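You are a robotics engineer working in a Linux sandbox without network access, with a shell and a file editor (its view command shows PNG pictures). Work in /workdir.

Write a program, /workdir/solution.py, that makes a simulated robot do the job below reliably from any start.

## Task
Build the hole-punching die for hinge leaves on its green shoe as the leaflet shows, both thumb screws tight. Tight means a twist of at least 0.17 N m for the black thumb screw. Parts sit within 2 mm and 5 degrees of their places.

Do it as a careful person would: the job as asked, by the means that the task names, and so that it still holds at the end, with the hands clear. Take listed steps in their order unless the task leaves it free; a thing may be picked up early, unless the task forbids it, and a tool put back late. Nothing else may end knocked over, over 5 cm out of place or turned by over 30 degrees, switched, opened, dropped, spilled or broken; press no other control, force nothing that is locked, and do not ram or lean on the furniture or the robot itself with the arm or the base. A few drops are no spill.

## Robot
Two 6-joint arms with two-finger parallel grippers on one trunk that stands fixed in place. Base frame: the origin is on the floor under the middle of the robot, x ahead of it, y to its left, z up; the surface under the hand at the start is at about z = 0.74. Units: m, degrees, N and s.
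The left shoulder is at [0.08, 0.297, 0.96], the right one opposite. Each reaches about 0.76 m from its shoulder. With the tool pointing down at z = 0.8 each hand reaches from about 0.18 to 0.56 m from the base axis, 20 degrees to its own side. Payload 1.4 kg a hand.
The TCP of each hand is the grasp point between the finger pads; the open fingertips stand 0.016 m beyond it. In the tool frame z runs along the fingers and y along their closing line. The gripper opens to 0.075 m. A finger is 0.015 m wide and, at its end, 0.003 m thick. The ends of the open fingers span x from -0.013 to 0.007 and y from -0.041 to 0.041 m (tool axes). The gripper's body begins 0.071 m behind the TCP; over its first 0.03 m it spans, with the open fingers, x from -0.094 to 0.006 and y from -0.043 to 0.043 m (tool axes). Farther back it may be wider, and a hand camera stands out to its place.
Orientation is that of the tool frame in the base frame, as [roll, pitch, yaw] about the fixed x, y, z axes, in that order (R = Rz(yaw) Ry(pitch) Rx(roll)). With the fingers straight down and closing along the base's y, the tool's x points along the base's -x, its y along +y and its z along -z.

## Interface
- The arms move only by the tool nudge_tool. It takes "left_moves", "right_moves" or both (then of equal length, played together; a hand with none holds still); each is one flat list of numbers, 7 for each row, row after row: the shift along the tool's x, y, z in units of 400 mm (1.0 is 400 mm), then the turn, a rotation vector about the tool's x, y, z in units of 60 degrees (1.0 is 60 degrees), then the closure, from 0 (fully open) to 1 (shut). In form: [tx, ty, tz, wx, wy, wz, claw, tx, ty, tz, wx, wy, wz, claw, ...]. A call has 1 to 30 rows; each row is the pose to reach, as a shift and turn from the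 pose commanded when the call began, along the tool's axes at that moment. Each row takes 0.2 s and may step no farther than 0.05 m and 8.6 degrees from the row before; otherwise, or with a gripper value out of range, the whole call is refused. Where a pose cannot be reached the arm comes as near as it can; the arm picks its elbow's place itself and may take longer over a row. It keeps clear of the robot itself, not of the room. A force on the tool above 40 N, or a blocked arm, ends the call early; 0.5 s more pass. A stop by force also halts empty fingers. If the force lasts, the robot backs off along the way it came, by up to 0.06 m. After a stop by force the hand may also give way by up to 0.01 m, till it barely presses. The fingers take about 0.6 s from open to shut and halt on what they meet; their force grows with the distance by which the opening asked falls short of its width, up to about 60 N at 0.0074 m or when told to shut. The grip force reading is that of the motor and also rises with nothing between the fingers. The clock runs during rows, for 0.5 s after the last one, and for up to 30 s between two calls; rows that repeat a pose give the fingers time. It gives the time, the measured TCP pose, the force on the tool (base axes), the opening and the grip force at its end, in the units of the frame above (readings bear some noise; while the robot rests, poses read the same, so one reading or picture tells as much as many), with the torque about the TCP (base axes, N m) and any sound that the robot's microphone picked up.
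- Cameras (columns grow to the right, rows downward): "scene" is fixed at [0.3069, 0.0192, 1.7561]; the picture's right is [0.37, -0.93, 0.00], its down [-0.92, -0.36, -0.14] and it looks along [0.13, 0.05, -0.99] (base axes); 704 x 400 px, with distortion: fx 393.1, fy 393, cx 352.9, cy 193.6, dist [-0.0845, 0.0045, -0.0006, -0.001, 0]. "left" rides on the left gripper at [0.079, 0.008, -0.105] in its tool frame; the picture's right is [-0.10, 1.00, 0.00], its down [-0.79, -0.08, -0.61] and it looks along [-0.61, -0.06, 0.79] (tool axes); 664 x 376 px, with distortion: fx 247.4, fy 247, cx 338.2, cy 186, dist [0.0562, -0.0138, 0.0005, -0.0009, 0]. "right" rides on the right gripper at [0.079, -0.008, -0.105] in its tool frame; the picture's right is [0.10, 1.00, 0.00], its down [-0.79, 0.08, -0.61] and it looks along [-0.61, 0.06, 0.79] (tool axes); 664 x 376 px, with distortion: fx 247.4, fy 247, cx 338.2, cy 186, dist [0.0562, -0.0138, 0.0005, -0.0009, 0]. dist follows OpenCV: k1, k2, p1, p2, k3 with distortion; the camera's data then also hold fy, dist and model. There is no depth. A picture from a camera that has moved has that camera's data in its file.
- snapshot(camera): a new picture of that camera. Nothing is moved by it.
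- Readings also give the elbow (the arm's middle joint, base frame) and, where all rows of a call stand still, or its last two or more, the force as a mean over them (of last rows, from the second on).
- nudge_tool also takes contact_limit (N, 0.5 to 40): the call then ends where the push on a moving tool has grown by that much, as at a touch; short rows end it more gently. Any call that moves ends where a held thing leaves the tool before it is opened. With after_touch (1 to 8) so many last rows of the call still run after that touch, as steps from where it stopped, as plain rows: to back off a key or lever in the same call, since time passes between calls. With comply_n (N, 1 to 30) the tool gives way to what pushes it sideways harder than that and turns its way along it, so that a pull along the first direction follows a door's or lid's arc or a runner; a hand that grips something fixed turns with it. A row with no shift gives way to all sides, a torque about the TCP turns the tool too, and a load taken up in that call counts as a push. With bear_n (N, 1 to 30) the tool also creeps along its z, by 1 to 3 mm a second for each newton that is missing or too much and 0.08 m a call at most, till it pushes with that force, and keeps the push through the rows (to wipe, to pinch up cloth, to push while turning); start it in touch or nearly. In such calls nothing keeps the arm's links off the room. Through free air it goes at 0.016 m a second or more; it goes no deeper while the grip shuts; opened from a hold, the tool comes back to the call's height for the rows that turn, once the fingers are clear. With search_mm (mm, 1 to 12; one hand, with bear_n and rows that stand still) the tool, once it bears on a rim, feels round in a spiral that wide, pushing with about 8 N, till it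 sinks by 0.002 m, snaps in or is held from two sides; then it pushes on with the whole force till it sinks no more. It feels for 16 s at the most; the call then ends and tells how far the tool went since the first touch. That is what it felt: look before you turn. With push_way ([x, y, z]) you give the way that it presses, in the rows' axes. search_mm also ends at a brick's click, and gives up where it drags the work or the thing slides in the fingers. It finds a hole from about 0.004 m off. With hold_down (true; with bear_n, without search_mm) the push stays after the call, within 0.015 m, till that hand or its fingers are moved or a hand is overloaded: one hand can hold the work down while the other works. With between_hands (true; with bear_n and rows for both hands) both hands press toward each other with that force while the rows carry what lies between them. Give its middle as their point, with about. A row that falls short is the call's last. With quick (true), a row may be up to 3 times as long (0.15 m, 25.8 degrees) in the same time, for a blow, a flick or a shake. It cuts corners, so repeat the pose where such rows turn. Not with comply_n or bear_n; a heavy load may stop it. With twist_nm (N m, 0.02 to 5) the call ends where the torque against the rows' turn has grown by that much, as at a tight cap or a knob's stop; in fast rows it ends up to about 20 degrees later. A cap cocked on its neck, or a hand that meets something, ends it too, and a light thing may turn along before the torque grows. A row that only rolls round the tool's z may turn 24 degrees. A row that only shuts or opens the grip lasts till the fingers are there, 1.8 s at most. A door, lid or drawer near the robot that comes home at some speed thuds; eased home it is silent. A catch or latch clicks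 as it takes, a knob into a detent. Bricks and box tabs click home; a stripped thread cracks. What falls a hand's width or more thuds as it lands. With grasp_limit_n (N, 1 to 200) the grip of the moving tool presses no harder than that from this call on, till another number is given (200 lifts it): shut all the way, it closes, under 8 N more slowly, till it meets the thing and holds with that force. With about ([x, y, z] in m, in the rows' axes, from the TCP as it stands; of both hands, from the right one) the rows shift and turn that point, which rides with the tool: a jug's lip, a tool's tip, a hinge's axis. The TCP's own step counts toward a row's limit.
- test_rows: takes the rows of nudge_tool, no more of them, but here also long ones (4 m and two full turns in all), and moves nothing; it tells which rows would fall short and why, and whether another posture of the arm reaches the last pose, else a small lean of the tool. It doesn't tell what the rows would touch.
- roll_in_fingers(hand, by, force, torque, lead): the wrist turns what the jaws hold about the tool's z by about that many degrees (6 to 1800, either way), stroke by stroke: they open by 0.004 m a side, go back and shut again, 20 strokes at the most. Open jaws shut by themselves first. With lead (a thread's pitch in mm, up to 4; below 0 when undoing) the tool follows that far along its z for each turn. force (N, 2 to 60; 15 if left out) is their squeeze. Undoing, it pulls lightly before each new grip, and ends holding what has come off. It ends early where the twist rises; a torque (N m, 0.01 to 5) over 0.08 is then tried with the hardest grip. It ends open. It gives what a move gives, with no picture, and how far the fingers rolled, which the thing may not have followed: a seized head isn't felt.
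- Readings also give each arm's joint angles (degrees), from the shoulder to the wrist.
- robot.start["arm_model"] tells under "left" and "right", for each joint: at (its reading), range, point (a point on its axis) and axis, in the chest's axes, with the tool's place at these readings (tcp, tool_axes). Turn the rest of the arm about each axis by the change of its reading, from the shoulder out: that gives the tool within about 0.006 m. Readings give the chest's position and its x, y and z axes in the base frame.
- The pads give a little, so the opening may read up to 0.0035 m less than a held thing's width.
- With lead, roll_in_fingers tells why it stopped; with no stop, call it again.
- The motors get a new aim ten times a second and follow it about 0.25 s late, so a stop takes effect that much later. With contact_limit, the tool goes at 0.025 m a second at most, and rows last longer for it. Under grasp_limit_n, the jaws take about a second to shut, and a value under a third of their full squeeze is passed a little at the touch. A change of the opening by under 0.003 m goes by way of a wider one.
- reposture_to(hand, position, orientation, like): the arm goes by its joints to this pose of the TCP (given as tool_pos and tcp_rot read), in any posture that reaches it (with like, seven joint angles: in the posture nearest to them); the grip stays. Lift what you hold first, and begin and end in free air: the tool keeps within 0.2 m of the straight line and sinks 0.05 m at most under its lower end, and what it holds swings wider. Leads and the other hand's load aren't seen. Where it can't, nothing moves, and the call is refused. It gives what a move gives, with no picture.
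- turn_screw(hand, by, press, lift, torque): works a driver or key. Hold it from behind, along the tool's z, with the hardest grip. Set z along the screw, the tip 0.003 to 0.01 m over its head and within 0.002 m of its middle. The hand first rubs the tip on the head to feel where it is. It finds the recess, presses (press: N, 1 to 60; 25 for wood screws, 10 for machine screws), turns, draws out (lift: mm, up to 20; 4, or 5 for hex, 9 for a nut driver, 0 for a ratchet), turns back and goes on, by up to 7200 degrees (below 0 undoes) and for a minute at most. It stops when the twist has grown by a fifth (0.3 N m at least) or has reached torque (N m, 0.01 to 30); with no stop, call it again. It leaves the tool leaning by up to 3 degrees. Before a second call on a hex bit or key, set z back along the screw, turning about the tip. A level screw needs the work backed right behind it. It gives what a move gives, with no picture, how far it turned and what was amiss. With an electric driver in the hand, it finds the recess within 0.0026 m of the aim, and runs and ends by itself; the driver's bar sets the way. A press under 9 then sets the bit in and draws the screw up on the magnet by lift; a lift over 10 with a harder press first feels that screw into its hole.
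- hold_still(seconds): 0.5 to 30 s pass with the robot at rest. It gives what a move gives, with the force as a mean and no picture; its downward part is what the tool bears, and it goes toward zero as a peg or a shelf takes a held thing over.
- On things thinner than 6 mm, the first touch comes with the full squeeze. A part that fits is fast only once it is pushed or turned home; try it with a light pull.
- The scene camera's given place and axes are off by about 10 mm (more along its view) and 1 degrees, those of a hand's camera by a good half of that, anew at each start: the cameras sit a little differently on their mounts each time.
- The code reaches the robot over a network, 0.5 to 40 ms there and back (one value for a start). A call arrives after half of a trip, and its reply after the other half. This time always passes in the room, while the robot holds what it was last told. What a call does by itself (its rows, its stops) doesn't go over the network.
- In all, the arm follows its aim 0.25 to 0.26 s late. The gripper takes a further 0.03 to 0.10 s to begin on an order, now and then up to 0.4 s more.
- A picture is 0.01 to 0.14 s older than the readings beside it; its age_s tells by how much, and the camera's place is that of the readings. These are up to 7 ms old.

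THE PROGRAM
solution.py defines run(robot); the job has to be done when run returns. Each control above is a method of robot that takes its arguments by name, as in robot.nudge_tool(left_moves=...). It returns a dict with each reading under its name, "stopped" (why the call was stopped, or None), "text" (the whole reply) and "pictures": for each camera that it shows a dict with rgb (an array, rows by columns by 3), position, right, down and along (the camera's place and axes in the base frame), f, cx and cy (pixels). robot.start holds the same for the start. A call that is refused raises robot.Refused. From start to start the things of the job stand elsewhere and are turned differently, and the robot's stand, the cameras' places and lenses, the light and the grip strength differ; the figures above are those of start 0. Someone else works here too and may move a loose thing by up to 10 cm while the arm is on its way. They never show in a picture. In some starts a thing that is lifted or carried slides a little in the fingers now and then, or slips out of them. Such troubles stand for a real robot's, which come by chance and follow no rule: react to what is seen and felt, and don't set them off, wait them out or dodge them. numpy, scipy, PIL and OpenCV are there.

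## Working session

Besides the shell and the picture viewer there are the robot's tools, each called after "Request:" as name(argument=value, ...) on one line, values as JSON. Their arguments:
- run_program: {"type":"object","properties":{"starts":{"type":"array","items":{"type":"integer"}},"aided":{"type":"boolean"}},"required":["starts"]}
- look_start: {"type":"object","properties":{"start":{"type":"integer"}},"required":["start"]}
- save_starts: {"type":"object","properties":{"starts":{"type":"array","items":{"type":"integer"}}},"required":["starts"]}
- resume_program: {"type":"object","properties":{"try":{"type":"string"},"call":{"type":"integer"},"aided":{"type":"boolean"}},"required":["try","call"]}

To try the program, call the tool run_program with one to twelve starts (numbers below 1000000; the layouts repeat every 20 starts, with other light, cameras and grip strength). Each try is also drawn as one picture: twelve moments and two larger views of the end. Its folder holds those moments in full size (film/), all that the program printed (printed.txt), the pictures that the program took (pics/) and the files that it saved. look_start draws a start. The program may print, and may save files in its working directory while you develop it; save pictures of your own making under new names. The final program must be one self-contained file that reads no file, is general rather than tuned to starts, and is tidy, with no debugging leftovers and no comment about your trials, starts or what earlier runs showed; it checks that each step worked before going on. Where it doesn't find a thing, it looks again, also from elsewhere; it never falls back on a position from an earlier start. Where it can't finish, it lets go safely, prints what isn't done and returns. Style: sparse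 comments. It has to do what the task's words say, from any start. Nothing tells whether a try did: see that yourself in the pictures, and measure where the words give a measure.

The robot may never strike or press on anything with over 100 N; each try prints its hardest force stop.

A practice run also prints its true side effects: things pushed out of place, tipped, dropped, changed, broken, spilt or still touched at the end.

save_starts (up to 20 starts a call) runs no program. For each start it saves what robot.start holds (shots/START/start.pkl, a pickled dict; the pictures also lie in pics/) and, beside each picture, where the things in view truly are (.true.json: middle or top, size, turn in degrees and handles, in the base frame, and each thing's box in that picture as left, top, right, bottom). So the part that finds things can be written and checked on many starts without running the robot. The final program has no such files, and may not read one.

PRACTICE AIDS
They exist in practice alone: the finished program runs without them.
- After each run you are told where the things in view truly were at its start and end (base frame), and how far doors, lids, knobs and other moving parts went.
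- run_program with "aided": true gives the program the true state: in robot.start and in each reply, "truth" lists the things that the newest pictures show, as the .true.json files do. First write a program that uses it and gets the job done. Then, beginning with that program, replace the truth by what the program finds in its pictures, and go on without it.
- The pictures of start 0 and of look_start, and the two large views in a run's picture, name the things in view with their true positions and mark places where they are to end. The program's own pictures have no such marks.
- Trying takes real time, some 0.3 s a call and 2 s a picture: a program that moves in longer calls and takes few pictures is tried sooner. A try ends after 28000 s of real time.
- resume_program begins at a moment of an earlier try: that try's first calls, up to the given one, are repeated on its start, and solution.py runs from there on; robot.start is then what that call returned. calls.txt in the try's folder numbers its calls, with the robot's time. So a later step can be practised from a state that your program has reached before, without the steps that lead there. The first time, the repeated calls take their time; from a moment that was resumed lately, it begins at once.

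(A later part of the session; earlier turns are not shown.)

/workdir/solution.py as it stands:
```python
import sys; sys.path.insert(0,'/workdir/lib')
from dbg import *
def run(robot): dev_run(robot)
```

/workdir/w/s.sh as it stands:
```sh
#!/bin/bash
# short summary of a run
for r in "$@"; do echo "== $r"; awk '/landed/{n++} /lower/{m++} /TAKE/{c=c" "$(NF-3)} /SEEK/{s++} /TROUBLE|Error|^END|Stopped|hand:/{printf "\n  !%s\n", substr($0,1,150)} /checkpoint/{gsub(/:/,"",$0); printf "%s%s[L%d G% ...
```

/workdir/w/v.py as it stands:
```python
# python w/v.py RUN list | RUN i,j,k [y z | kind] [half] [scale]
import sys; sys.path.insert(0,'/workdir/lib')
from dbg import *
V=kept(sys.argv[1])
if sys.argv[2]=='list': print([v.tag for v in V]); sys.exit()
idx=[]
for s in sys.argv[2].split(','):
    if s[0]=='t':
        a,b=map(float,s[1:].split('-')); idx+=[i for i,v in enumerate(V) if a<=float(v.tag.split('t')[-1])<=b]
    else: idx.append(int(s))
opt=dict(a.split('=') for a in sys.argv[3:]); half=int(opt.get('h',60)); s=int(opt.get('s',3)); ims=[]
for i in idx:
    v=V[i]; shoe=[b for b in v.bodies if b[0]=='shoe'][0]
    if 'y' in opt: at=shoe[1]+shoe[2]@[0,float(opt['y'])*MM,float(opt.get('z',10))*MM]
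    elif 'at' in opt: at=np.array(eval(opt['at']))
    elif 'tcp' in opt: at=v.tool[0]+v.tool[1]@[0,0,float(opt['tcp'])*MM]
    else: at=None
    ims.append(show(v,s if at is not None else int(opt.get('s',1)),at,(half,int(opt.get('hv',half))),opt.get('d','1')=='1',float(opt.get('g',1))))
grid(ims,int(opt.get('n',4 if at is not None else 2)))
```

Request:
run_program(starts=[1,4,7,13,18,19])

```text
start 1: the program ran to its end; ended at 734 s after 439 calls; force stops 0; side effects: none; picture: runs/023_start1/film.png
truly, at the start (base frame, m): guide pillar middle [0.535, 0.43, 0.794], turned -90.0 degrees; dowel middle [0.535, 0.32, 0.766], turned -90.0 degrees; red die spring middle [0.412, -0.059, 0.763], turned -103.0 degrees; guide pillar middle [0.535, 0.37, 0.794], turned -90.0 degrees; dowel middle [0.535, 0.275, 0.766], turned -90.0 degrees; red die spring middle [0.61, 0.448, 0.763], turned 81.0 degrees; black die plate middle [0.413, -0.189, 0.763], turned -90.0 degrees; gold die bush middle [0.45, 0.246, 0.749], turned -152.0 degrees; hole punch middle [0.329, 0.395, 0.76], turned -32.0 degrees; gold die bush middle [0.621, 0.061, 0.749], turned 54.0 degrees; hole punch middle [0.551, 0.04, 0.765], turned -52.0 degrees; gold die bush middle [0.313, -0.121, 0.749], turned 12.0 degrees; hole punch middle [0.544, 0.231, 0.745], turned -106.0 degrees; silver punch plate middle [0.506, -0.193, 0.763], turned -82.0 degrees; blue top plate middle [0.346, -0.005, 0.747], turned -80.0 degrees; black thumb screw middle [0.387, 0.159, 0.759], turned 117.0 degrees
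truly, at the end (base frame, m): guide pillar middle [0.505, 0.003, 0.791], turned -146.0 degrees; dowel middle [0.505, 0.029, 0.763], turned -123.0 degrees; red die spring middle [0.506, 0.204, 0.758], turned 46.0 degrees; guide pillar middle [0.506, 0.201, 0.759], turned 153.0 degrees; dowel middle [0.505, 0.121, 0.763], turned -109.0 degrees; red die spring middle [0.506, 0.003, 0.785], turned 40.0 degrees; black die plate middle [0.504, 0.075, 0.767], turned -90.0 degrees; gold die bush middle [0.504, 0.101, 0.771], turned -157.0 degrees; hole punch middle [0.329, 0.395, 0.76], turned -32.0 degrees; gold die bush middle [0.504, 0.049, 0.771], turned -9.0 degrees; hole punch middle [0.551, 0.04, 0.765], turned -52.0 degrees; gold die bush middle [0.504, 0.075, 0.771], turned 54.0 degrees; hole punch middle [0.544, 0.231, 0.745], turned -106.0 degrees; silver punch plate middle [0.435, 0.101, 0.748], turned 87.0 degrees; blue top plate middle [0.346, -0.005, 0.747], turned -80.0 degrees; black thumb screw middle [0.387, 0.159, 0.759], turned 117.0 degrees

start 4: the program ran to its end; ended at 1002 s after 576 calls; force stops 0; side effects: none; picture: runs/023_start4/film.png
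truly, at the start (base frame, m): guide pillar middle [0.585, 0.28, 0.794], turned -90.0 degrees; dowel middle [0.585, 0.17, 0.766], turned -90.0 degrees; red die spring middle [0.372, 0.045, 0.763], turned -43.0 degrees; guide pillar middle [0.585, 0.22, 0.794], turned -90.0 degrees; dowel middle [0.585, 0.125, 0.766], turned -90.0 degrees; red die spring middle [0.33, -0.185, 0.763], turned -7.0 degrees; black die plate middle [0.47, -0.345, 0.763], turned -90.0 degrees; gold die bush middle [0.435, -0.037, 0.749], turned -37.0 degrees; hole punch middle [0.652, 0.049, 0.76], turned 71.0 degrees; gold die bush middle [0.706, -0.126, 0.749], turned -147.0 degrees; hole punch middle [0.413, 0.227, 0.76], turned 99.0 degrees; gold die bush middle [0.646, -0.152, 0.749], turned 46.0 degrees; hole punch middle [0.491, -0.093, 0.76], turned 46.0 degrees; silver punch plate middle [0.537, -0.349, 0.763], turned -90.0 degrees; blue top plate middle [0.429, -0.153, 0.747], turned 97.0 degrees; black thumb screw middle [0.41, 0.304, 0.759], turned 178.0 degrees
truly, at the end (base frame, m): guide pillar middle [0.554, -0.148, 0.791], turned -124.0 degrees; dowel middle [0.555, -0.029, 0.763], turned -108.0 degrees; red die spring middle [0.555, -0.148, 0.785], turned -79.0 degrees; guide pillar middle [0.555, -0.004, 0.791], turned -121.0 degrees; dowel middle [0.555, -0.121, 0.763], turned -121.0 degrees; red die spring middle [0.555, -0.004, 0.785], turned 1.0 degrees; black die plate middle [0.555, -0.075, 0.767], turned -90.0 degrees; gold die bush middle [0.554, -0.076, 0.771], turned -44.0 degrees; hole punch middle [0.652, 0.049, 0.76], turned 71.0 degrees; gold die bush middle [0.555, -0.101, 0.771], turned -124.0 degrees; hole punch middle [0.535, 0.28, 0.769],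 turned -126.0 degrees; gold die bush middle [0.555, -0.049, 0.771], turned 109.0 degrees; hole punch middle [0.554, -0.077, 0.806], turned 37.0 degrees; silver punch plate middle [0.554, -0.077, 0.813], turned -90.0 degrees; blue top plate middle [0.429, -0.153, 0.747], turned 97.0 degrees; black thumb screw middle [0.41, 0.304, 0.759], turned 178.0 degrees

start 7: the program ran to its end; ended at 923 s after 562 calls; force stops 0; side effects: none; picture: runs/023_start7/film.png
truly, at the start (base frame, m): guide pillar middle [0.485, 0.38, 0.794], turned -90.0 degrees; dowel middle [0.485, 0.27, 0.766], turned -90.0 degrees; red die spring middle [0.331, -0.075, 0.763], turned 151.0 degrees; guide pillar middle [0.485, 0.32, 0.794], turned -90.0 degrees; dowel middle [0.485, 0.225, 0.766], turned -90.0 degrees; red die spring middle [0.558, 0.074, 0.763], turned -164.0 degrees; black die plate middle [0.37, -0.245, 0.763], turned -90.0 degrees; gold die bush middle [0.269, -0.27, 0.749], turned -157.0 degrees; hole punch middle [0.256, 0.305, 0.76], turned -60.0 degrees; gold die bush middle [0.279, 0.129, 0.749], turned 82.0 degrees; hole punch middle [0.323, 0.141, 0.76], turned 178.0 degrees; gold die bush middle [0.393, 0.083, 0.749], turned -36.0 degrees; hole punch middle [0.319, -0.023, 0.76], turned 173.0 degrees; silver punch plate middle [0.442, -0.243, 0.763], turned -100.0 degrees; blue top plate middle [0.579, -0.141, 0.752], turned -81.0 degrees; black thumb screw middle [0.502, 0.108, 0.764], turned -140.0 degrees
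truly, at the end (base frame, m): guide pillar middle [0.454, -0.048, 0.791], turned -145.0 degrees; dowel middle [0.455, -0.021, 0.763], turned -133.0 degrees; red die spring middle [0.455, 0.096, 0.785], turned 172.0 degrees; guide pillar middle [0.455, 0.096, 0.791], turned -117.0 degrees; dowel middle [0.455, 0.071, 0.763], turned -109.0 degrees; red die spring middle [0.454, -0.048, 0.785], turned -168.0 degrees; black die plate middle [0.455, 0.025, 0.767], turned -90.0 degrees; gold die bush middle [0.454, -0.001, 0.771], turned -127.0 degrees; hole punch middle [0.454, 0.05, 0.806], turned -17.0 degrees; gold die bush middle [0.455, 0.025, 0.771], turned 86.0 degrees; hole punch middle [0.454, 0.024, 0.806], turned -151.0 degrees; gold die bush middle [0.454, 0.051, 0.771], turned -107.0 degrees; hole punch middle [0.454, -0.003, 0.806], turned -159.0 degrees; silver punch plate middle [0.454, 0.024, 0.813], turned -90.0 degrees; blue top plate middle [0.579, -0.141, 0.752], turned -81.0 degrees; black thumb screw middle [0.28, 0.054, 0.759], turned 3.0 degrees

start 13: the program ran to its end; ended at 706 s after 318 calls; force stops 0; side effects: none; picture: runs/023_start13/film.png
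truly, at the start (base frame, m): guide pillar middle [0.435, 0.38, 0.794], turned -90.0 degrees; dowel middle [0.435, 0.27, 0.766], turned -90.0 degrees; red die spring middle [0.299, 0.13, 0.763], turned -79.0 degrees; guide pillar middle [0.435, 0.32, 0.794], turned -90.0 degrees; dowel middle [0.435, 0.225, 0.766], turned -90.0 degrees; red die spring middle [0.513, 0.145, 0.763], turned -136.0 degrees; black die plate middle [0.316, -0.246, 0.763], turned -89.0 degrees; gold die bush middle [0.61, 0.2, 0.749], turned -109.0 degrees; hole punch middle [0.465, 0.297, 0.76], turned 100.0 degrees; gold die bush middle [0.465, -0.124, 0.749], turned -48.0 degrees; hole punch middle [0.226, 0.144, 0.76], turned 29.0 degrees; gold die bush middle [0.235, -0.21, 0.749], turned -113.0 degrees; hole punch middle [0.348, 0.177, 0.76], turned 112.0 degrees; silver punch plate middle [0.451, -0.252, 0.763], turned -87.0 degrees; blue top plate middle [0.284, -0.064, 0.75], turned 42.0 degrees; black thumb screw middle [0.258, 0.184, 0.759], turned -103.0 degrees
truly, at the end (base frame, m): red die spring middle [0.299, 0.13, 0.763], turned -79.0 degrees; red die spring middle [0.513, 0.145, 0.763], turned -136.0 degrees; black die plate middle [0.316, -0.246, 0.763], turned -89.0 degrees; gold die bush middle [0.61, 0.2, 0.749], turned -109.0 degrees; gold die bush middle [0.465, -0.124, 0.749], turned -48.0 degrees; hole punch middle [0.226, 0.144, 0.76], turned 29.0 degrees; gold die bush middle [0.235, -0.21, 0.749], turned -113.0 degrees; hole punch middle [0.348, 0.177, 0.76], turned 112.0 degrees; silver punch plate middle [0.451, -0.252, 0.763], turned -87.0 degrees; blue top plate middle [0.284, -0.064, 0.75], turned 42.0 degrees; black thumb screw middle [0.258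, 0.184, 0.759], turned -103.0 degrees; black thumb screw middle [0.546, 0.043, 0.759], turned -90.0 degrees

start 18: the program ran to its end; ended at 1219 s after 664 calls; force stops 0; side effects: none; picture: runs/023_start18/film.png
truly, at the start (base frame, m): guide pillar middle [0.435, 0.33, 0.794], turned -90.0 degrees; dowel middle [0.435, 0.22, 0.766], turned -90.0 degrees; red die spring middle [0.298, 0.011, 0.763], turned 164.0 degrees; guide pillar middle [0.435, 0.27, 0.794], turned -90.0 degrees; dowel middle [0.435, 0.175, 0.766], turned -90.0 degrees; red die spring middle [0.546, -0.011, 0.763], turned -128.0 degrees; black die plate middle [0.314, -0.296, 0.763], turned -89.0 degrees; gold die bush middle [0.509, 0.06, 0.749], turned -19.0 degrees; hole punch middle [0.433, 0.124, 0.745], turned -180.0 degrees; gold die bush middle [0.522, 0.135, 0.749], turned -98.0 degrees; hole punch middle [0.395, 0.377, 0.76], turned 43.0 degrees; gold die bush middle [0.307, 0.109, 0.749], turned 101.0 degrees; hole punch middle [0.349, 0.125, 0.76], turned -106.0 degrees; silver punch plate middle [0.384, -0.29, 0.763], turned -92.0 degrees; blue top plate middle [0.553, -0.351, 0.753], turned -132.0 degrees; black thumb screw middle [0.261, 0.097, 0.759], turned -145.0 degrees
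truly, at the end (base frame, m): guide pillar middle [0.404, -0.097, 0.791], turned -146.0 degrees; dowel middle [0.405, -0.071, 0.763], turned -126.0 degrees; red die spring middle [0.404, 0.047, 0.785], turned -159.0 degrees; guide pillar middle [0.405, 0.047, 0.791], turned -124.0 degrees; dowel middle [0.405, 0.021, 0.763], turned -101.0 degrees; red die spring middle [0.405, -0.098, 0.785], turned -112.0 degrees; black die plate middle [0.404, -0.025, 0.767], turned -90.0 degrees; gold die bush middle [0.404, -0.051, 0.771], turned -75.0 degrees; gold die bush middle [0.405, 0.001, 0.771], turned -156.0 degrees; hole punch middle [0.404, 0.001, 0.806], turned -75.0 degrees; gold die bush middle [0.404, -0.025, 0.771], turned 102.0 degrees; hole punch middle [0.404, -0.026, 0.806], turned -110.0 degrees; silver punch plate middle [0.404, -0.026, 0.813], turned -90.0 degrees; blue top plate middle [0.553, -0.351, 0.753], turned -132.0 degrees; black thumb screw middle [0.261, 0.097, 0.759], turned -145.0 degrees; black thumb screw middle [0.259, 0.151, 0.759], turned 22.0 degrees

start 19: the program ran to its end; ended at 4238 s after 2038 calls; force stops 0; side effects: none; picture: runs/023_start19/film.png
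truly, at the start (base frame, m): guide pillar middle [0.485, 0.43, 0.794], turned -90.0 degrees; dowel middle [0.485, 0.32, 0.766], turned -90.0 degrees; red die spring middle [0.344, 0.365, 0.763], turned 84.0 degrees; guide pillar middle [0.485, 0.37, 0.794], turned -90.0 degrees; dowel middle [0.485, 0.275, 0.766], turned -90.0 degrees; red die spring middle [0.556, 0.148, 0.763], turned 4.0 degrees; black die plate middle [0.378, -0.2, 0.763], turned -85.0 degrees; gold die bush middle [0.539, 0.201, 0.749], turned 148.0 degrees; hole punch middle [0.415, 0.245, 0.76], turned 25.0 degrees; hole punch middle [0.584, 0.311, 0.76], turned -59.0 degrees; gold die bush middle [0.519, -0.044, 0.749], turned 91.0 degrees; hole punch middle [0.29, 0.103, 0.76], turned 79.0 degrees; silver punch plate middle [0.45, -0.191, 0.763], turned -89.0 degrees; blue top plate middle [0.566, -0.184, 0.766], turned 87.0 degrees; black thumb screw middle [0.283, 0.244, 0.759], turned -170.0 degrees; black thumb screw middle [0.293, 0.19, 0.759], turned 94.0 degrees
truly, at the end (base frame, m): guide pillar middle [0.456, 0.147, 0.791], turned -169.0 degrees; dowel middle [0.455, 0.029, 0.763], turned -143.0 degrees; red die spring middle [0.456, 0.147, 0.785], turned 55.0 degrees; guide pillar middle [0.454, 0.003, 0.791], turned -148.0 degrees; dowel middle [0.455, 0.121, 0.763], turned -101.0 degrees; red die spring middle [0.454, 0.002, 0.785], turned -1.0 degrees; black die plate middle [0.455, 0.075, 0.767], turned -90.0 degrees; gold die bush middle [0.455, 0.075, 0.771], turned 131.0 degrees; gold die bush middle [0.454, 0.049, 0.771], turned 166.0 degrees; gold die bush middle [0.455, 0.101, 0.771], turned 54.0 degrees; silver punch plate middle [0.455, 0.075, 0.813], turned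 -92.0 degrees; blue top plate middle [0.455, 0.075, 0.825], turned 88.0 degrees; black thumb screw middle [0.456, 0.121, 0.832], turned 151.0 degrees; black thumb screw middle [0.454, 0.029, 0.837], turned 86.0 degrees
```

```bash
cd /workdir; w/s.sh $(cd runs; ls -d 023_*)
```

```text
== 023_start1
survey[L0 G0 S1] dowel[L5 G1 0.78] dowel[L6 G2 1.23] dieP[L10 G1 11.73] bush[L14 G1 3.84] bush[L2 G1 5.37] bush[L3 G1 5.34] pillar[L1 G1 0.51] pillar[L3 G2 1.21] spring[L1 G1 1.56] spring[L1 G2 1.99] 
  ! 706 TROUBLE the arm fell short
  ! 709 TROUBLE there is no place for the punch plate in the hand
  ! 709 TROUBLE there is no place for the punch plate in the hand
  ! 709 TROUBLE there is no place for the punch plate in the hand
  ! 709 TROUBLE there is no place for the punch plate in the hand
  ! 709 TROUBLE there is no place for the punch plate in the hand
  ! 709 TROUBLE there is no place for the punch plate in the hand
  ! 709 TROUBLE there is no place for the punch plate in the hand
  ! 709 TROUBLE there is no place for the punch plate in the hand
  ! 709 TROUBLE there is no place for the punch plate in the hand
  !Stopped: there is no place for the punch plate in the hand. Not done: the punch plate at 0 mm, the punch at 0 mm, the punch at 26 mm, the punch at -26
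  !The right hand: there is no place for the punch plate in the hand.
  !END t=734 cpu=93 real=1701
== 023_start13
survey[L0 G0 S5] 
  ! 163 TROUBLE the dowel is not where it should be
  ! 222 TROUBLE the dowel is not where it should be
  ! 280 TROUBLE the dowel is not where it should be
  ! 334 TROUBLE the dowel is not where it should be
  ! 390 TROUBLE the dowel is not where it should be
  ! 446 TROUBLE the dowel is not where it should be
  ! 504 TROUBLE the dowel is not where it should be
  ! 593 TROUBLE the dowel is not where it should be
  ! 649 TROUBLE the dowel is not where it should be
  ! 698 TROUBLE the dowel is not where it should be
  !Stopped: the dowel is not where it should be. Not done: the dowel at 46 mm, the dowel at -46 mm, the die plate at 0 mm, the bush at 0 mm, the bush at 
  !END t=706 cpu=200 real=1206
== 023_start18
survey[L0 G0 S21] dowel[L2 G3 0.70] dowel[L3 G2 1.57] dieP[L2 G2 3.21] bush[L1 G1 2.81] bush[L1 G1 3.21] bush[L1 G1 3.73] pillar[L2 G2 0.43] pillar[L3 G1 1.65] spring[L1 G2 1.05] spring[L1 G2 2.37] punchP[L4 G1 3.17] punch[L3 G1 3.95] punch[L6 G5 4.16 4.19 4.21 4.37 4.38] 
  !1201 TROUBLE it cannot be reached
  !1201 TROUBLE it cannot be reached
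  !1201 TROUBLE it cannot be reached
  !1201 TROUBLE it cannot be reached
  !1201 TROUBLE it cannot be reached
  !1201 TROUBLE it cannot be reached
  !1201 TROUBLE it cannot be reached
  !1201 TROUBLE it cannot be reached
  !1201 TROUBLE it cannot be reached
  !1201 TROUBLE it cannot be reached
  !Stopped: it cannot be reached. Not done: the punch at -26 mm, the top plate at 0 mm, the screw at 46 mm, the screw at -46 mm.
  !END t=1218 cpu=194 real=2423
== 023_start19
survey[L0 G0 S16] dowel[L4 G1 0.77] dowel[L3 G1 1.12] dieP[L5 G1 7.80] bush[L2 G1 3.00] bush[L3 G1 4.99] 
  ! 867 TROUBLE the bush is not where it should be
bush[L2 G10 13.70 3.85 4.23 3.43 S17] 
  ! 975 TROUBLE stopped in row 8 (left hand): the held thing left the tool; the commanded pose is now the measured one
  ! 975 TROUBLE the pillar is not where it should be
pillar[L1 G3 0.42 1.37 S1] pillar[L2 G3 0.78] spring[L1 G1 1.05] 
  !1137 TROUBLE stopped in row 10 (left hand): the held thing left the tool; the commanded pose is now the measured one
  !1137 TROUBLE the spring is not where it should be
spring[L1 G4 1.29 13.78 S1] punchP[L2 G1 8.03] punch[L1 G1 4.04] punch[L2 G1 4.06] punch[L5 G1 5.92] topP[L1 G2 4.16] screw[L2 G1 1.85] screw[L1 G1 1.88] 
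  !1734 TROUBLE the screw is not where it should be
screw[L0 G1] 
  !2088 TROUBLE it is not to be seen
  !2371 TROUBLE it is not to be seen
  !2600 TROUBLE it is not to be seen
  !2874 TROUBLE it is not to be seen
  !3101 TROUBLE it is not to be seen
  !3324 TROUBLE it is not to be seen
  !3554 TROUBLE it is not to be seen
  !3776 TROUBLE it is not to be seen
  !4002 TROUBLE it is not to be seen
  !4230 TROUBLE it is not to be seen
  !Stopped: it is not to be seen. Not done: the screw at 46 mm, tightening the screw at -46 mm.
  !END t=4238 cpu=606 real=6757
== 023_start4
survey[L0 G0 S1] dowel[L2 G2 3.43] dowel[L4 G1 5.93] dieP[L7 G1 5.90] bush[L2 G1 4.91] bush[L1 G1 5.58] bush[L1 G2 10.72] pillar[L5 G1 2.73] pillar[L5 G1 6.15] spring[L1 G2 2.38] spring[L1 G2 1.44] punchP[L2 G2 6.28] punch[L1 G1 7.55] 
  ! 650 TROUBLE a pose is out of reach
  ! 650 TROUBLE a pose is out of reach
  ! 650 TROUBLE a pose is out of reach
  ! 650 TROUBLE a pose is out of reach
  ! 650 TROUBLE a pose is out of reach
  ! 650 TROUBLE a pose is out of reach
  !Stopped: moving it about does not help. Not done: the punch at 26 mm, the punch at -26 mm, the top plate at 0 mm, the screw at 46 mm, the screw at -46
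  !END t=1002 cpu=167 real=2245
== 023_start7
survey[L0 G0] dowel[L7 G1 0.80] dowel[L6 G2 1.39] dieP[L5 G1 5.99] bush[L8 G1 3.05] bush[L6 G1 3.17] bush[L4 G1 3.63] pillar[L4 G1 0.52] pillar[L8 G1 1.47] spring[L2 G1 1.39] spring[L1 G1 1.97] punchP[L2 G1 6.92] punch[L1 G1 4.96] punch[L6 G6 4.96 4.96 5.11 5.09 5.09] 
  ! 871 TROUBLE the arm fell short
punch[L2 G1 5.94 6.16] 
  ! 911 TROUBLE it cannot be reached
  ! 911 TROUBLE it cannot be reached
  ! 911 TROUBLE it cannot be reached
  ! 911 TROUBLE it cannot be reached
  ! 911 TROUBLE it cannot be reached
  ! 911 TROUBLE it cannot be reached
  ! 911 TROUBLE it cannot be reached
  ! 911 TROUBLE it cannot be reached
  ! 911 TROUBLE it cannot be reached
  ! 911 TROUBLE it cannot be reached
  !Stopped: it cannot be reached. Not done: the top plate at 0 mm, the screw at 46 mm, the screw at -46 mm.
  !END t=923 cpu=133 real=2217
```

```bash
cd /workdir; ls runs/023_start1/pics | grep -c png; grep -c snapshot runs/023_start1/calls.txt; ls -la --time-style=full-iso runs/023_start1/ck_* runs/022_start5/ck_29.pkl runs/022_start5/solution.py runs/022_start5/log.pkl 2>/dev/null | awk '{print $7, $9}' | sort | cut -c1-8,19-; grep -A40 'checkpoint spring at -72' runs/023_start1/out.txt | cut -c1-140 | head -32; python w/cmds.py 023_start1 690 712
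```

```text
133
130
00:51:11 runs/022_start5/log.pkl
01:00:37 runs/023_start1/ck_41.pkl
01:02:35 runs/023_start1/ck_78.pkl
01:04:38 runs/023_start1/ck_122.pkl
01:06:57 runs/023_start1/ck_161.pkl
01:10:17 runs/023_start1/ck_204.pkl
01:11:56 runs/023_start1/ck_231.pkl
01:13:37 runs/023_start1/ck_262.pkl
01:14:33 runs/023_start1/ck_283.pkl
01:16:05 runs/023_start1/ck_316.pkl
01:17:05 runs/023_start1/ck_338.pkl
01:18:45 runs/023_start1/ck_362.pkl
23:49:56 runs/022_start5/solution.py
[checkpoint spring at -72 mm: call 362 t=593.5 cpu=75]
 594 TAKE punch plate [ 0.496 -0.194  0.758] lean 0.5 arm 1 cost 18.37 4.58 tilt 29.94
 609    look [0.53] punch plate [ 0.496 -0.194  0.758] lean 0.5
 612    lower [-0.4  0.1  2.2]
 614    lower [-0.5  0.3  1.1]
 614    look [0.54] punch plate [ 0.496 -0.194  0.757] lean 0.5
 616    grip 41.60
 616  PUT cost 2.42 True foot [-19.2   0.   33.6] axis [29.7 -0. ] sd [0.7 0.2 0.6]
 630    look [0.59 0.75] foot [-15.7   0.2  37.1] axis [39.  0.] sd [0.2 0.1 0.2]
 633    landed [ -3.9 -11.9  -1.1] 4.70 aim [ 0.0  0.0  0.0]
 635    pressed [ -3.0 -11.2  -1.2] 5.08 [ 2.2 -3.1  7.3]
 639    pushed [-0.9 -8.2 18.0] [-1.4 -5.8 17.4]
 640    look [0.09 0.16] foot [-15.7   0.2  37.1] axis [39. -0.] sd [0.9 0.2 0.7]
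 640    look [0.46 0.78] foot [-11.5   0.1  39.3] axis [50.1 -0.2] sd [0.2 0.2 0.2]
 640    seen [  0.5 -16.9  -1.7] 10.80
 644    landed [  2.6 -10.7  -1.7] 5.66 aim [-0.2  0.0 -0.1]
 645    pressed [  3.1 -10.0  -1.6] 5.57 [ 1.9 -6.3  9.7]
 649    pushed [ 5.7 -6.7 21.2] [ -1.1 -10.4  19.8]
 650    look [0.43 0.64] foot [-9.3  0.8 39.6] axis [55.9  0.4] sd [0.2 0.2 0.2]
 650    seen [  6.0 -14.0  -0.5] 5.25
 654    landed [  4.6 -10.5  -1.5] 6.01 aim [-0.2  0.0 -0.1]
 655    pressed [ 4.5 -8.3 -1.2] 5.53 [  0.8 -10.4  10.2]
 659    pushed [ 6.1 -5.6 21.2] [ -2.6 -13.4  19.1]
 661    look [0.56 0.64] foot [-5.6  0.6 40.1] axis [62.3  1.1] sd [0.2 0.2 0.2]
 661    seen [  7.5 -14.2  -0.9] 5.90
 664    landed [ 6.4 -8.0 -1.3] 6.43 aim [-0.2  0.0 -0.1]
 666    pressed [ 6.1 -6.9 -1.3] 6.10 [ -0.7 -13.2  10.1]
 670    pushed [ 7.5 -3.5 20.8] [ -2.8 -17.1  19.7]
 671    look [0.70 0.65] foot [-1.9  0.3 40.3] axis [69.7  1.7] sd [0.2 0.1 0.2]
 671    seen [  9.8 -13.1  -0.7] 6.71
 675    landed [ 7.4 -4.8 -1.2] 6.21 aim [-0.2  0.0 -0.1]
 676    pressed [ 7.6 -4.6 -1.1] 6.32 [ -1.3 -16.0   8.5]
 690 -1 n12 q [ 21.1  53.5  93.6 -37.2  18.1 -27.3] dq [ -0.6   3.0  -1.3  -6.6  -3.8   0.0] lead [  5.3   3.3  -1.2  -1.2   2.8  -2.1] F [ -5.9 -20.9  10.4]
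 692 -1 n 5 q [ 21.2  54.1  93.2 -37.4  17.8 -27.1] dq [  0.1   0.6  -0.4  -0.2  -0.3   0.2] lead [  5.2   5.3   0.8   4.0   5.1  -2.1] F [ -5.3 -18.9  15.9]
 693 -1 n 5 q [ 20.2  53.4  93.2 -36.8  16.9 -26.6] dq [ -1.0  -0.7   0.0   0.6  -0.9   0.5] lead [  0.9  -0.2  -0.7  -1.9   0.2  -0.6] F [ -1.6  -5.0   0.1]
 697 -1 n13 q [ 21.2  57.3  98.8 -65.8  19.2  -7.1] dq [  1.0   3.9   5.6 -29.0   2.3  19.5] lead [  4.8   0.9  -0.3  -2.8   0.1   0.2] F [  1.3 -12.9   0.8]
 698 -1 n 5 q [ 21.4  57.7  98.8 -66.4  19.6  -6.7] dq [  0.2   0.4   0.0  -0.6   0.4   0.4] lead [  4.6   1.4   0.2  -0.3  -0.3  -0.2] F [  1.1 -12.3   3.0]
 702 -1 n12 q [ 21.8  60.9  95.5 -71.5  17.6  -7.2] dq [  0.4   3.2  -3.3  -5.1  -2.0  -0.5] lead [  4.0   3.0  -0.4   0.6   0.4  -1.2] F [ -3.0 -12.1   8.0]
 703 -1 n 5 q [ 22.4  61.6  95.3 -72.3  18.1  -7.0] dq [  0.6   0.7  -0.2  -0.8   0.5   0.2] lead [  3.4   4.9   1.3   6.7  -0.6  -1.0] F [ -2.7 -10.5  15.2]
 704 -1 n 5 q [ 21.9  60.8  95.3 -71.0  18.0  -7.7] dq [ -0.5  -0.8   0.0   1.3  -0.1  -0.7] lead [  0.5  -0.0  -0.6  -2.8   0.2   0.6] F [ -1.6  -1.1  -0.5]
 706 -1 n13 q [ 23.4  62.7  96.9 -84.7  18.9   5.5] dq [  1.5   1.9   1.6 -13.7   0.9  13.2] lead [  2.0   4.5  -0.9 -10.0   1.6   8.3] F [  1.1  -2.2   0.8]
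 708 -1 n 5 q [ 24.3  57.3 100.9 -77.6  19.0   5.6] dq [  0.9  -5.4   4.0   7.1   0.1   0.1] lead [  0.8   1.0  -1.9 -11.5   1.1   8.6] F [  4.5   0.1  -8.0]
```

```bash
cd /workdir; python w/cmds.py 023_start1 620 640; python w/v.py 023_start1 t630-640 y=0 z=70 h=160 hv=110 s=2 n=2
```

```text
 623 -1 n30 q [ 32.3  41.9  60.0  61.9  72.6 -27.1] dq [  9.3 -11.4 -13.3   4.6 -43.4 -132.3] lead [  0.3  -0.2  -2.5  -1.6  -2.5  -2.4] F [ -5.1  -3.3  -7.1]
 626 -1 n11 q [ 33.9  59.5  42.5  58.1  64.9 -53.5] dq [  1.6  17.6 -17.5  -3.8  -7.7 -26.4] lead [  0.2  -1.4  -2.2  -1.6  -2.7  -0.8] F [ -5.8  -3.1  -6.7]
 630  1 n17 q [ 33.6   0.2 124.7  13.1 131.2  40.0] dq [ 55.7  -1.0  20.6 -60.1  40.6  51.1] lead [  0.1  -0.0  -0.1   0.2   0.4  -0.1] F [  0.7  -0.4  -1.5]
 633 -1 n11 q [ 30.9  51.8  60.3  42.2  55.9 -53.5] dq [ -3.0  -7.7  17.8 -16.0  -9.0   0.1] lead [  1.0   0.5   1.3  -5.8  -1.6   0.7] F [  2.5  -2.8   5.2]
 635 -1 n 5 q [ 30.9  51.8  60.6  41.7  56.0 -53.3] dq [  0.0   0.0   0.3  -0.5   0.1   0.2] lead [  1.0   1.5   1.5  -4.2  -0.9   0.5] F [  2.2  -3.1   7.3]
 637 -1 n 9 q [ 30.6  51.2  63.3  38.2  54.8 -53.4] dq [ -0.3  -0.6   2.7  -3.5  -1.2  -0.1] lead [  1.2   3.5   2.4  -6.4  -1.3  -1.1] F [  0.6  -5.5  13.6]
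 639 -1 n 5 q [ 30.6  51.5  63.6  37.9  54.7 -53.5] dq [  0.0   0.3   0.3  -0.3  -0.1  -0.1] lead [  1.2   5.8   3.8  -2.8   1.2  -0.9] F [ -1.4  -5.8  17.4]
```

View /workdir/w/a.png

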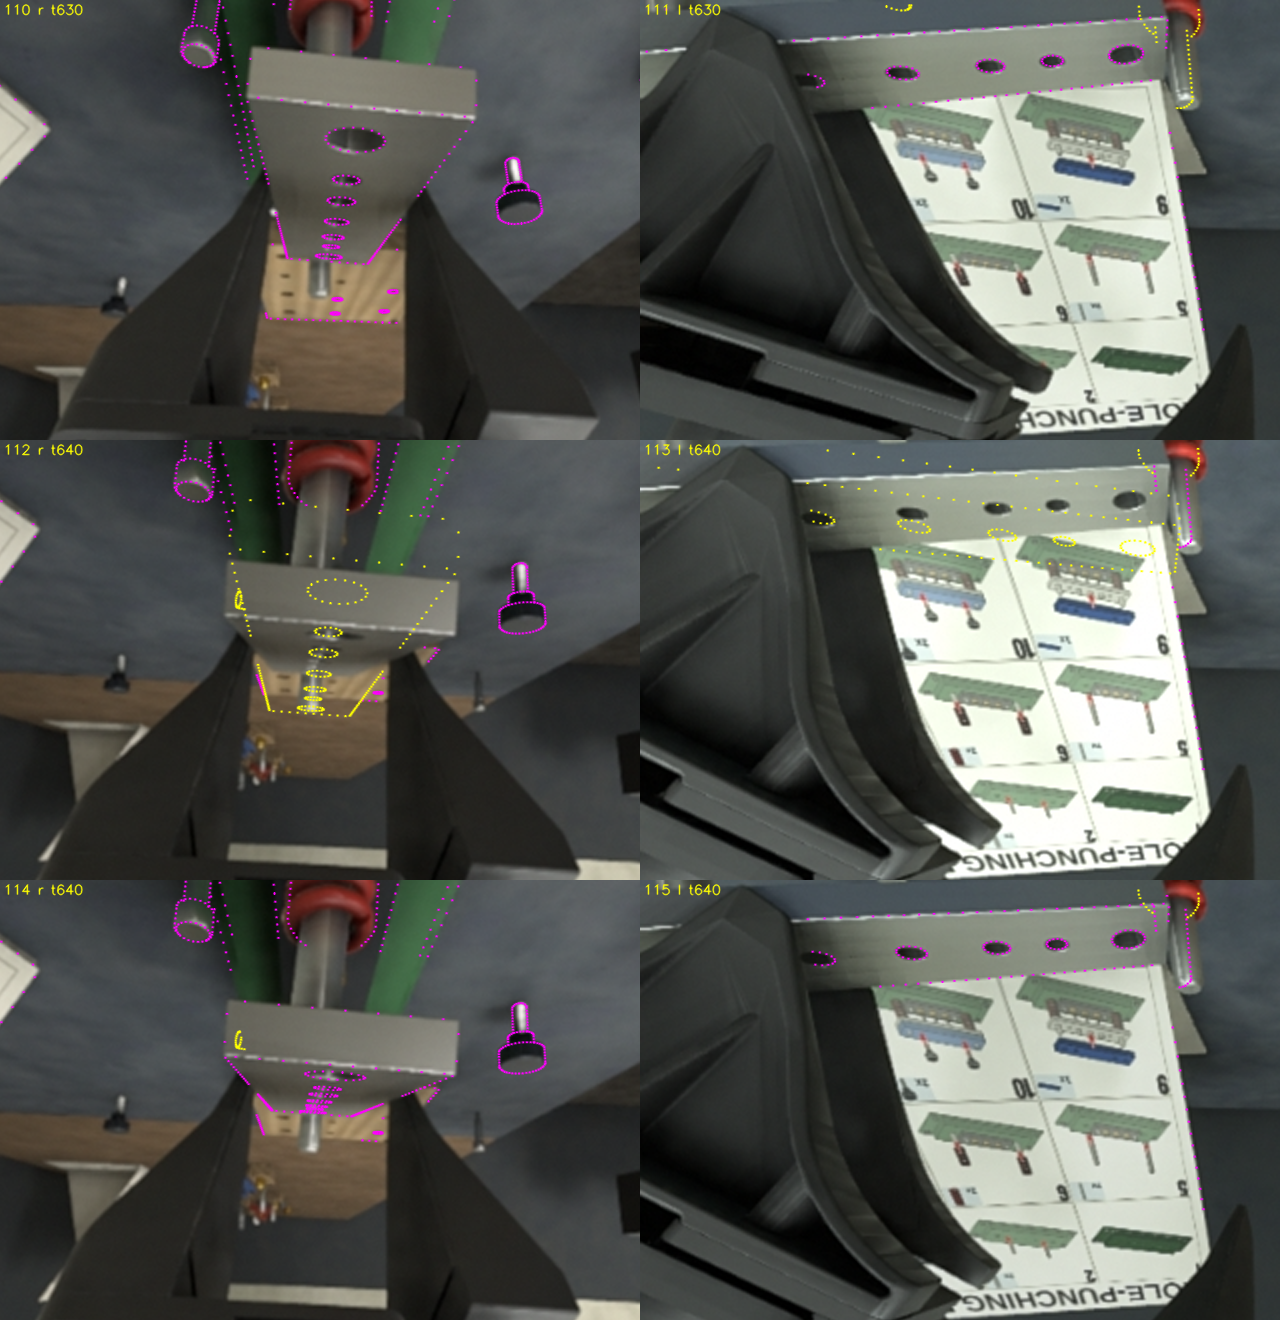

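```bash
cd /workdir; grep -A75 'checkpoint survey' runs/023_start7/out.txt | grep -v lower | cut -c1-118 | head -50; echo; grep -A48 'checkpoint die plate' runs/023_start1/out.txt | grep -E 'TAKE|PUT|seen|pressed|left at' | cut -c1-118
```

```text
[checkpoint survey: call 28 t=42.3 cpu=32]
  42 TAKE dowel [0.492 0.227 0.749] lean 0.8 arm 0 cost 0.80 0.06 tilt 7.73
  77    look [0.51] dowel [0.491 0.227 0.749] lean 0.6
  80    look [0.69] dowel [0.491 0.227 0.749] lean 0.3
  82    grip 6.80
  82  PUT cost 0.05 True foot [ 2.7 -0.  35.8] axis [ 7.7 -0. ] sd [1.  0.2 0.5]
  94    look [0.56 0.53] foot [ 2.  -0.1 36.9] axis [ 8.8 -0.1] sd [0.3 0.2 0.3]
  97    landed [-1.4  1.5 -0.0] 1.21 aim [ 0.0  0.0  0.0]
  99    landed [-1.7  0.5 -0.0] 0.76 aim [ 0.0  0.0  0.0]
 101    pressed [-1.5  0.8 -0.0] 0.75 [-0.8  1.2  7.2]
 102    look [0.62 0.47] foot [ 2.1 -0.1 36.6] axis [ 8.3 -0. ] sd [0.3 0.2 0.4]
 102    seen [-0.7  1.7 -0.0] -0.03
 105    landed [ 2.6 -0.3 -0.0] 0.35 aim [ 0.0  0.0  0.0]
 107    landed [ 0.0  1.2 -0.0] 0.76 aim [ 0.0  0.0  0.0]
 109    pressed [-0.0  1.3 -0.0] 0.35 [-0.3  0.4  7.0]
 110    look [0.62 0.55] foot [ 2.4 -0.2 36.7] axis [ 8.8 -0.1] sd [0.3 0.2 0.3]
 110    seen [ 0.4  1.6 -0.0] 0.24
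 112    landed [-2.4  0.1 -0.0] 1.24 aim [-0.0  0.0  0.0]
 115    landed [ 1.5  0.5 -0.0] 0.48 aim [-0.0  0.0  0.0]
 116    pressed [ 1.6  0.4 -0.0] 0.35 [ 0.3  0.3  7.8]
 118    look [0.58 0.55] foot [ 2.6 -0.2 36.5] axis [ 9.3 -0.1] sd [0.2 0.2 0.4]
 118    seen [ 2.0  1.0 -0.0] 0.08
 120    landed [-0.4 -1.7 -0.0] 1.71 aim [-0.0  0.0  0.0]
 122    pressed [-0.8 -0.5 -0.0] 11.37 [ 1.2 -0.3  1.5]
 125    pushed [ 1.2  1.4 -0.0] [-5.0  2.2 10.3]
 129    look [0.45 0.65] dowel [0.46  0.073 0.745] lean 0.3
 129    left at [ 0.0  0.1 -0.3] 0.30
[checkpoint dowel at 46 mm: call 68 t=128.7 cpu=38]
 129 TAKE dowel [0.494 0.272 0.749] lean 2.2 arm 0 cost 1.39 0.25 tilt 17.14
 134    look [0.36] dowel [0.494 0.272 0.749] lean 1.9
 139    look [0.63] dowel [0.493 0.272 0.749] lean 1.8
 141    grip 6.50
 141  PUT cost 0.28 True foot [ 8.7  0.  35.3] axis [14.9 -0. ] sd [1.  0.2 0.6]
 162    look [0.57 0.41] foot [10.4 -0.1 35.3] axis [17.5 -0.1] sd [0.3 0.2 0.4]
 164    landed [ 0.7  0.5 -0.0] 0.48 aim [ 0.0  0.0  0.0]
 166    pressed [ 1.3 -0.1 -0.0] 1.18 [ 0.9 -0.5  7.6]
 167    look [0.54 0.40] foot [10.3 -0.2 35.7] axis [17.7 -0.2] sd [0.3 0.2 0.3]
 167    seen [ 2.1  0.7 -0.0] 0.39
 170    landed [-1.2  1.3 -0.0] 1.20 aim [-0.1 -0.1 -0.0]
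 171    pressed [ 0.5  0.6 -0.0] 0.48 [ 0.0  0.4  7.1]
 173    look [0.53 0.38] foot [10.2 -0.3 35.7] axis [17.7 -0.1] sd [0.3 0.2 0.3]
 173    seen [ 0.2  1.7 -0.0] 0.20
 175    landed [-2.5  1.0 -0.0] 1.07 aim [-0.1 -0.1 -0.0]
 178    landed [ 1.6 -1.0 -0.0] 1.03 aim [-0.1 -0.1 -0.0]
 180    landed [ 0.5 -0.1 -0.0] 1.15 aim [-0.1 -0.1 -0.0]
 182    pressed [ 1.7 -1.0 -0.0] 0.50 [ 0.1 -0.1  7.2]
 183    look [0.56 0.41] foot [10.1 -0.3 35.8] axis [17.8 -0.2] sd [0.3 0.2 0.3]
 183    seen [ 1.8  0.5 -0.0] 0.44
 186    landed [-0.3 -0.1 -0.0] 1.26 aim [-0.1 -0.2 -0.0]
 187    pressed [-0.0 -2.1 -0.0] 12.87 [ 0.5 -0.2  3.7]

 276 TAKE bush [ 0.304 -0.121  0.74 ] lean 0.1 arm 0 cost 3.84 0.64 tilt 7.42
 294  PUT cost 0.74 True foot [ 1.6 -0.  27.4] axis [7.2 0. ] sd [0.8 0.2 0.5]
 332    pressed [ 1.0 -0.0  0.0] 0.36 [ 1.9 -1.2 10.6]
 333    seen [ 0.7  1.1  0.0] 0.32
 339    pressed [ 2.0 -0.4  0.0] 1.08 [ 2.6 -0.5  9.0]
 340    seen [ 2.1  0.8  0.0] 0.41
 345    pressed [-0.8 -0.6  0.0] 9.87 [ 0.2  0.5  5.1]
 352    left at [-0.2 -0.2 -0.8] 1.12
 352 TAKE bush [0.441 0.245 0.74 ] lean 0.4 arm 0 cost 5.37 2.09 tilt 0.39
 362  PUT cost 0.57 True foot [ 2.  -0.  27.7] axis [-0.2  0. ] sd [0.6 0.2 0.5]
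 380    pressed [-1.3 -0.1 -0.0] 0.79 [-3.4  1.6  6.3]
 381    seen [-0.6  1.2 -0.0] 0.12
 385    pressed [-0.5 -0.6 -0.0] 8.92 [ 0.2 -0.3  4.5]
 392    left at [-0.7 -0.7 -1.5] 0.36
```

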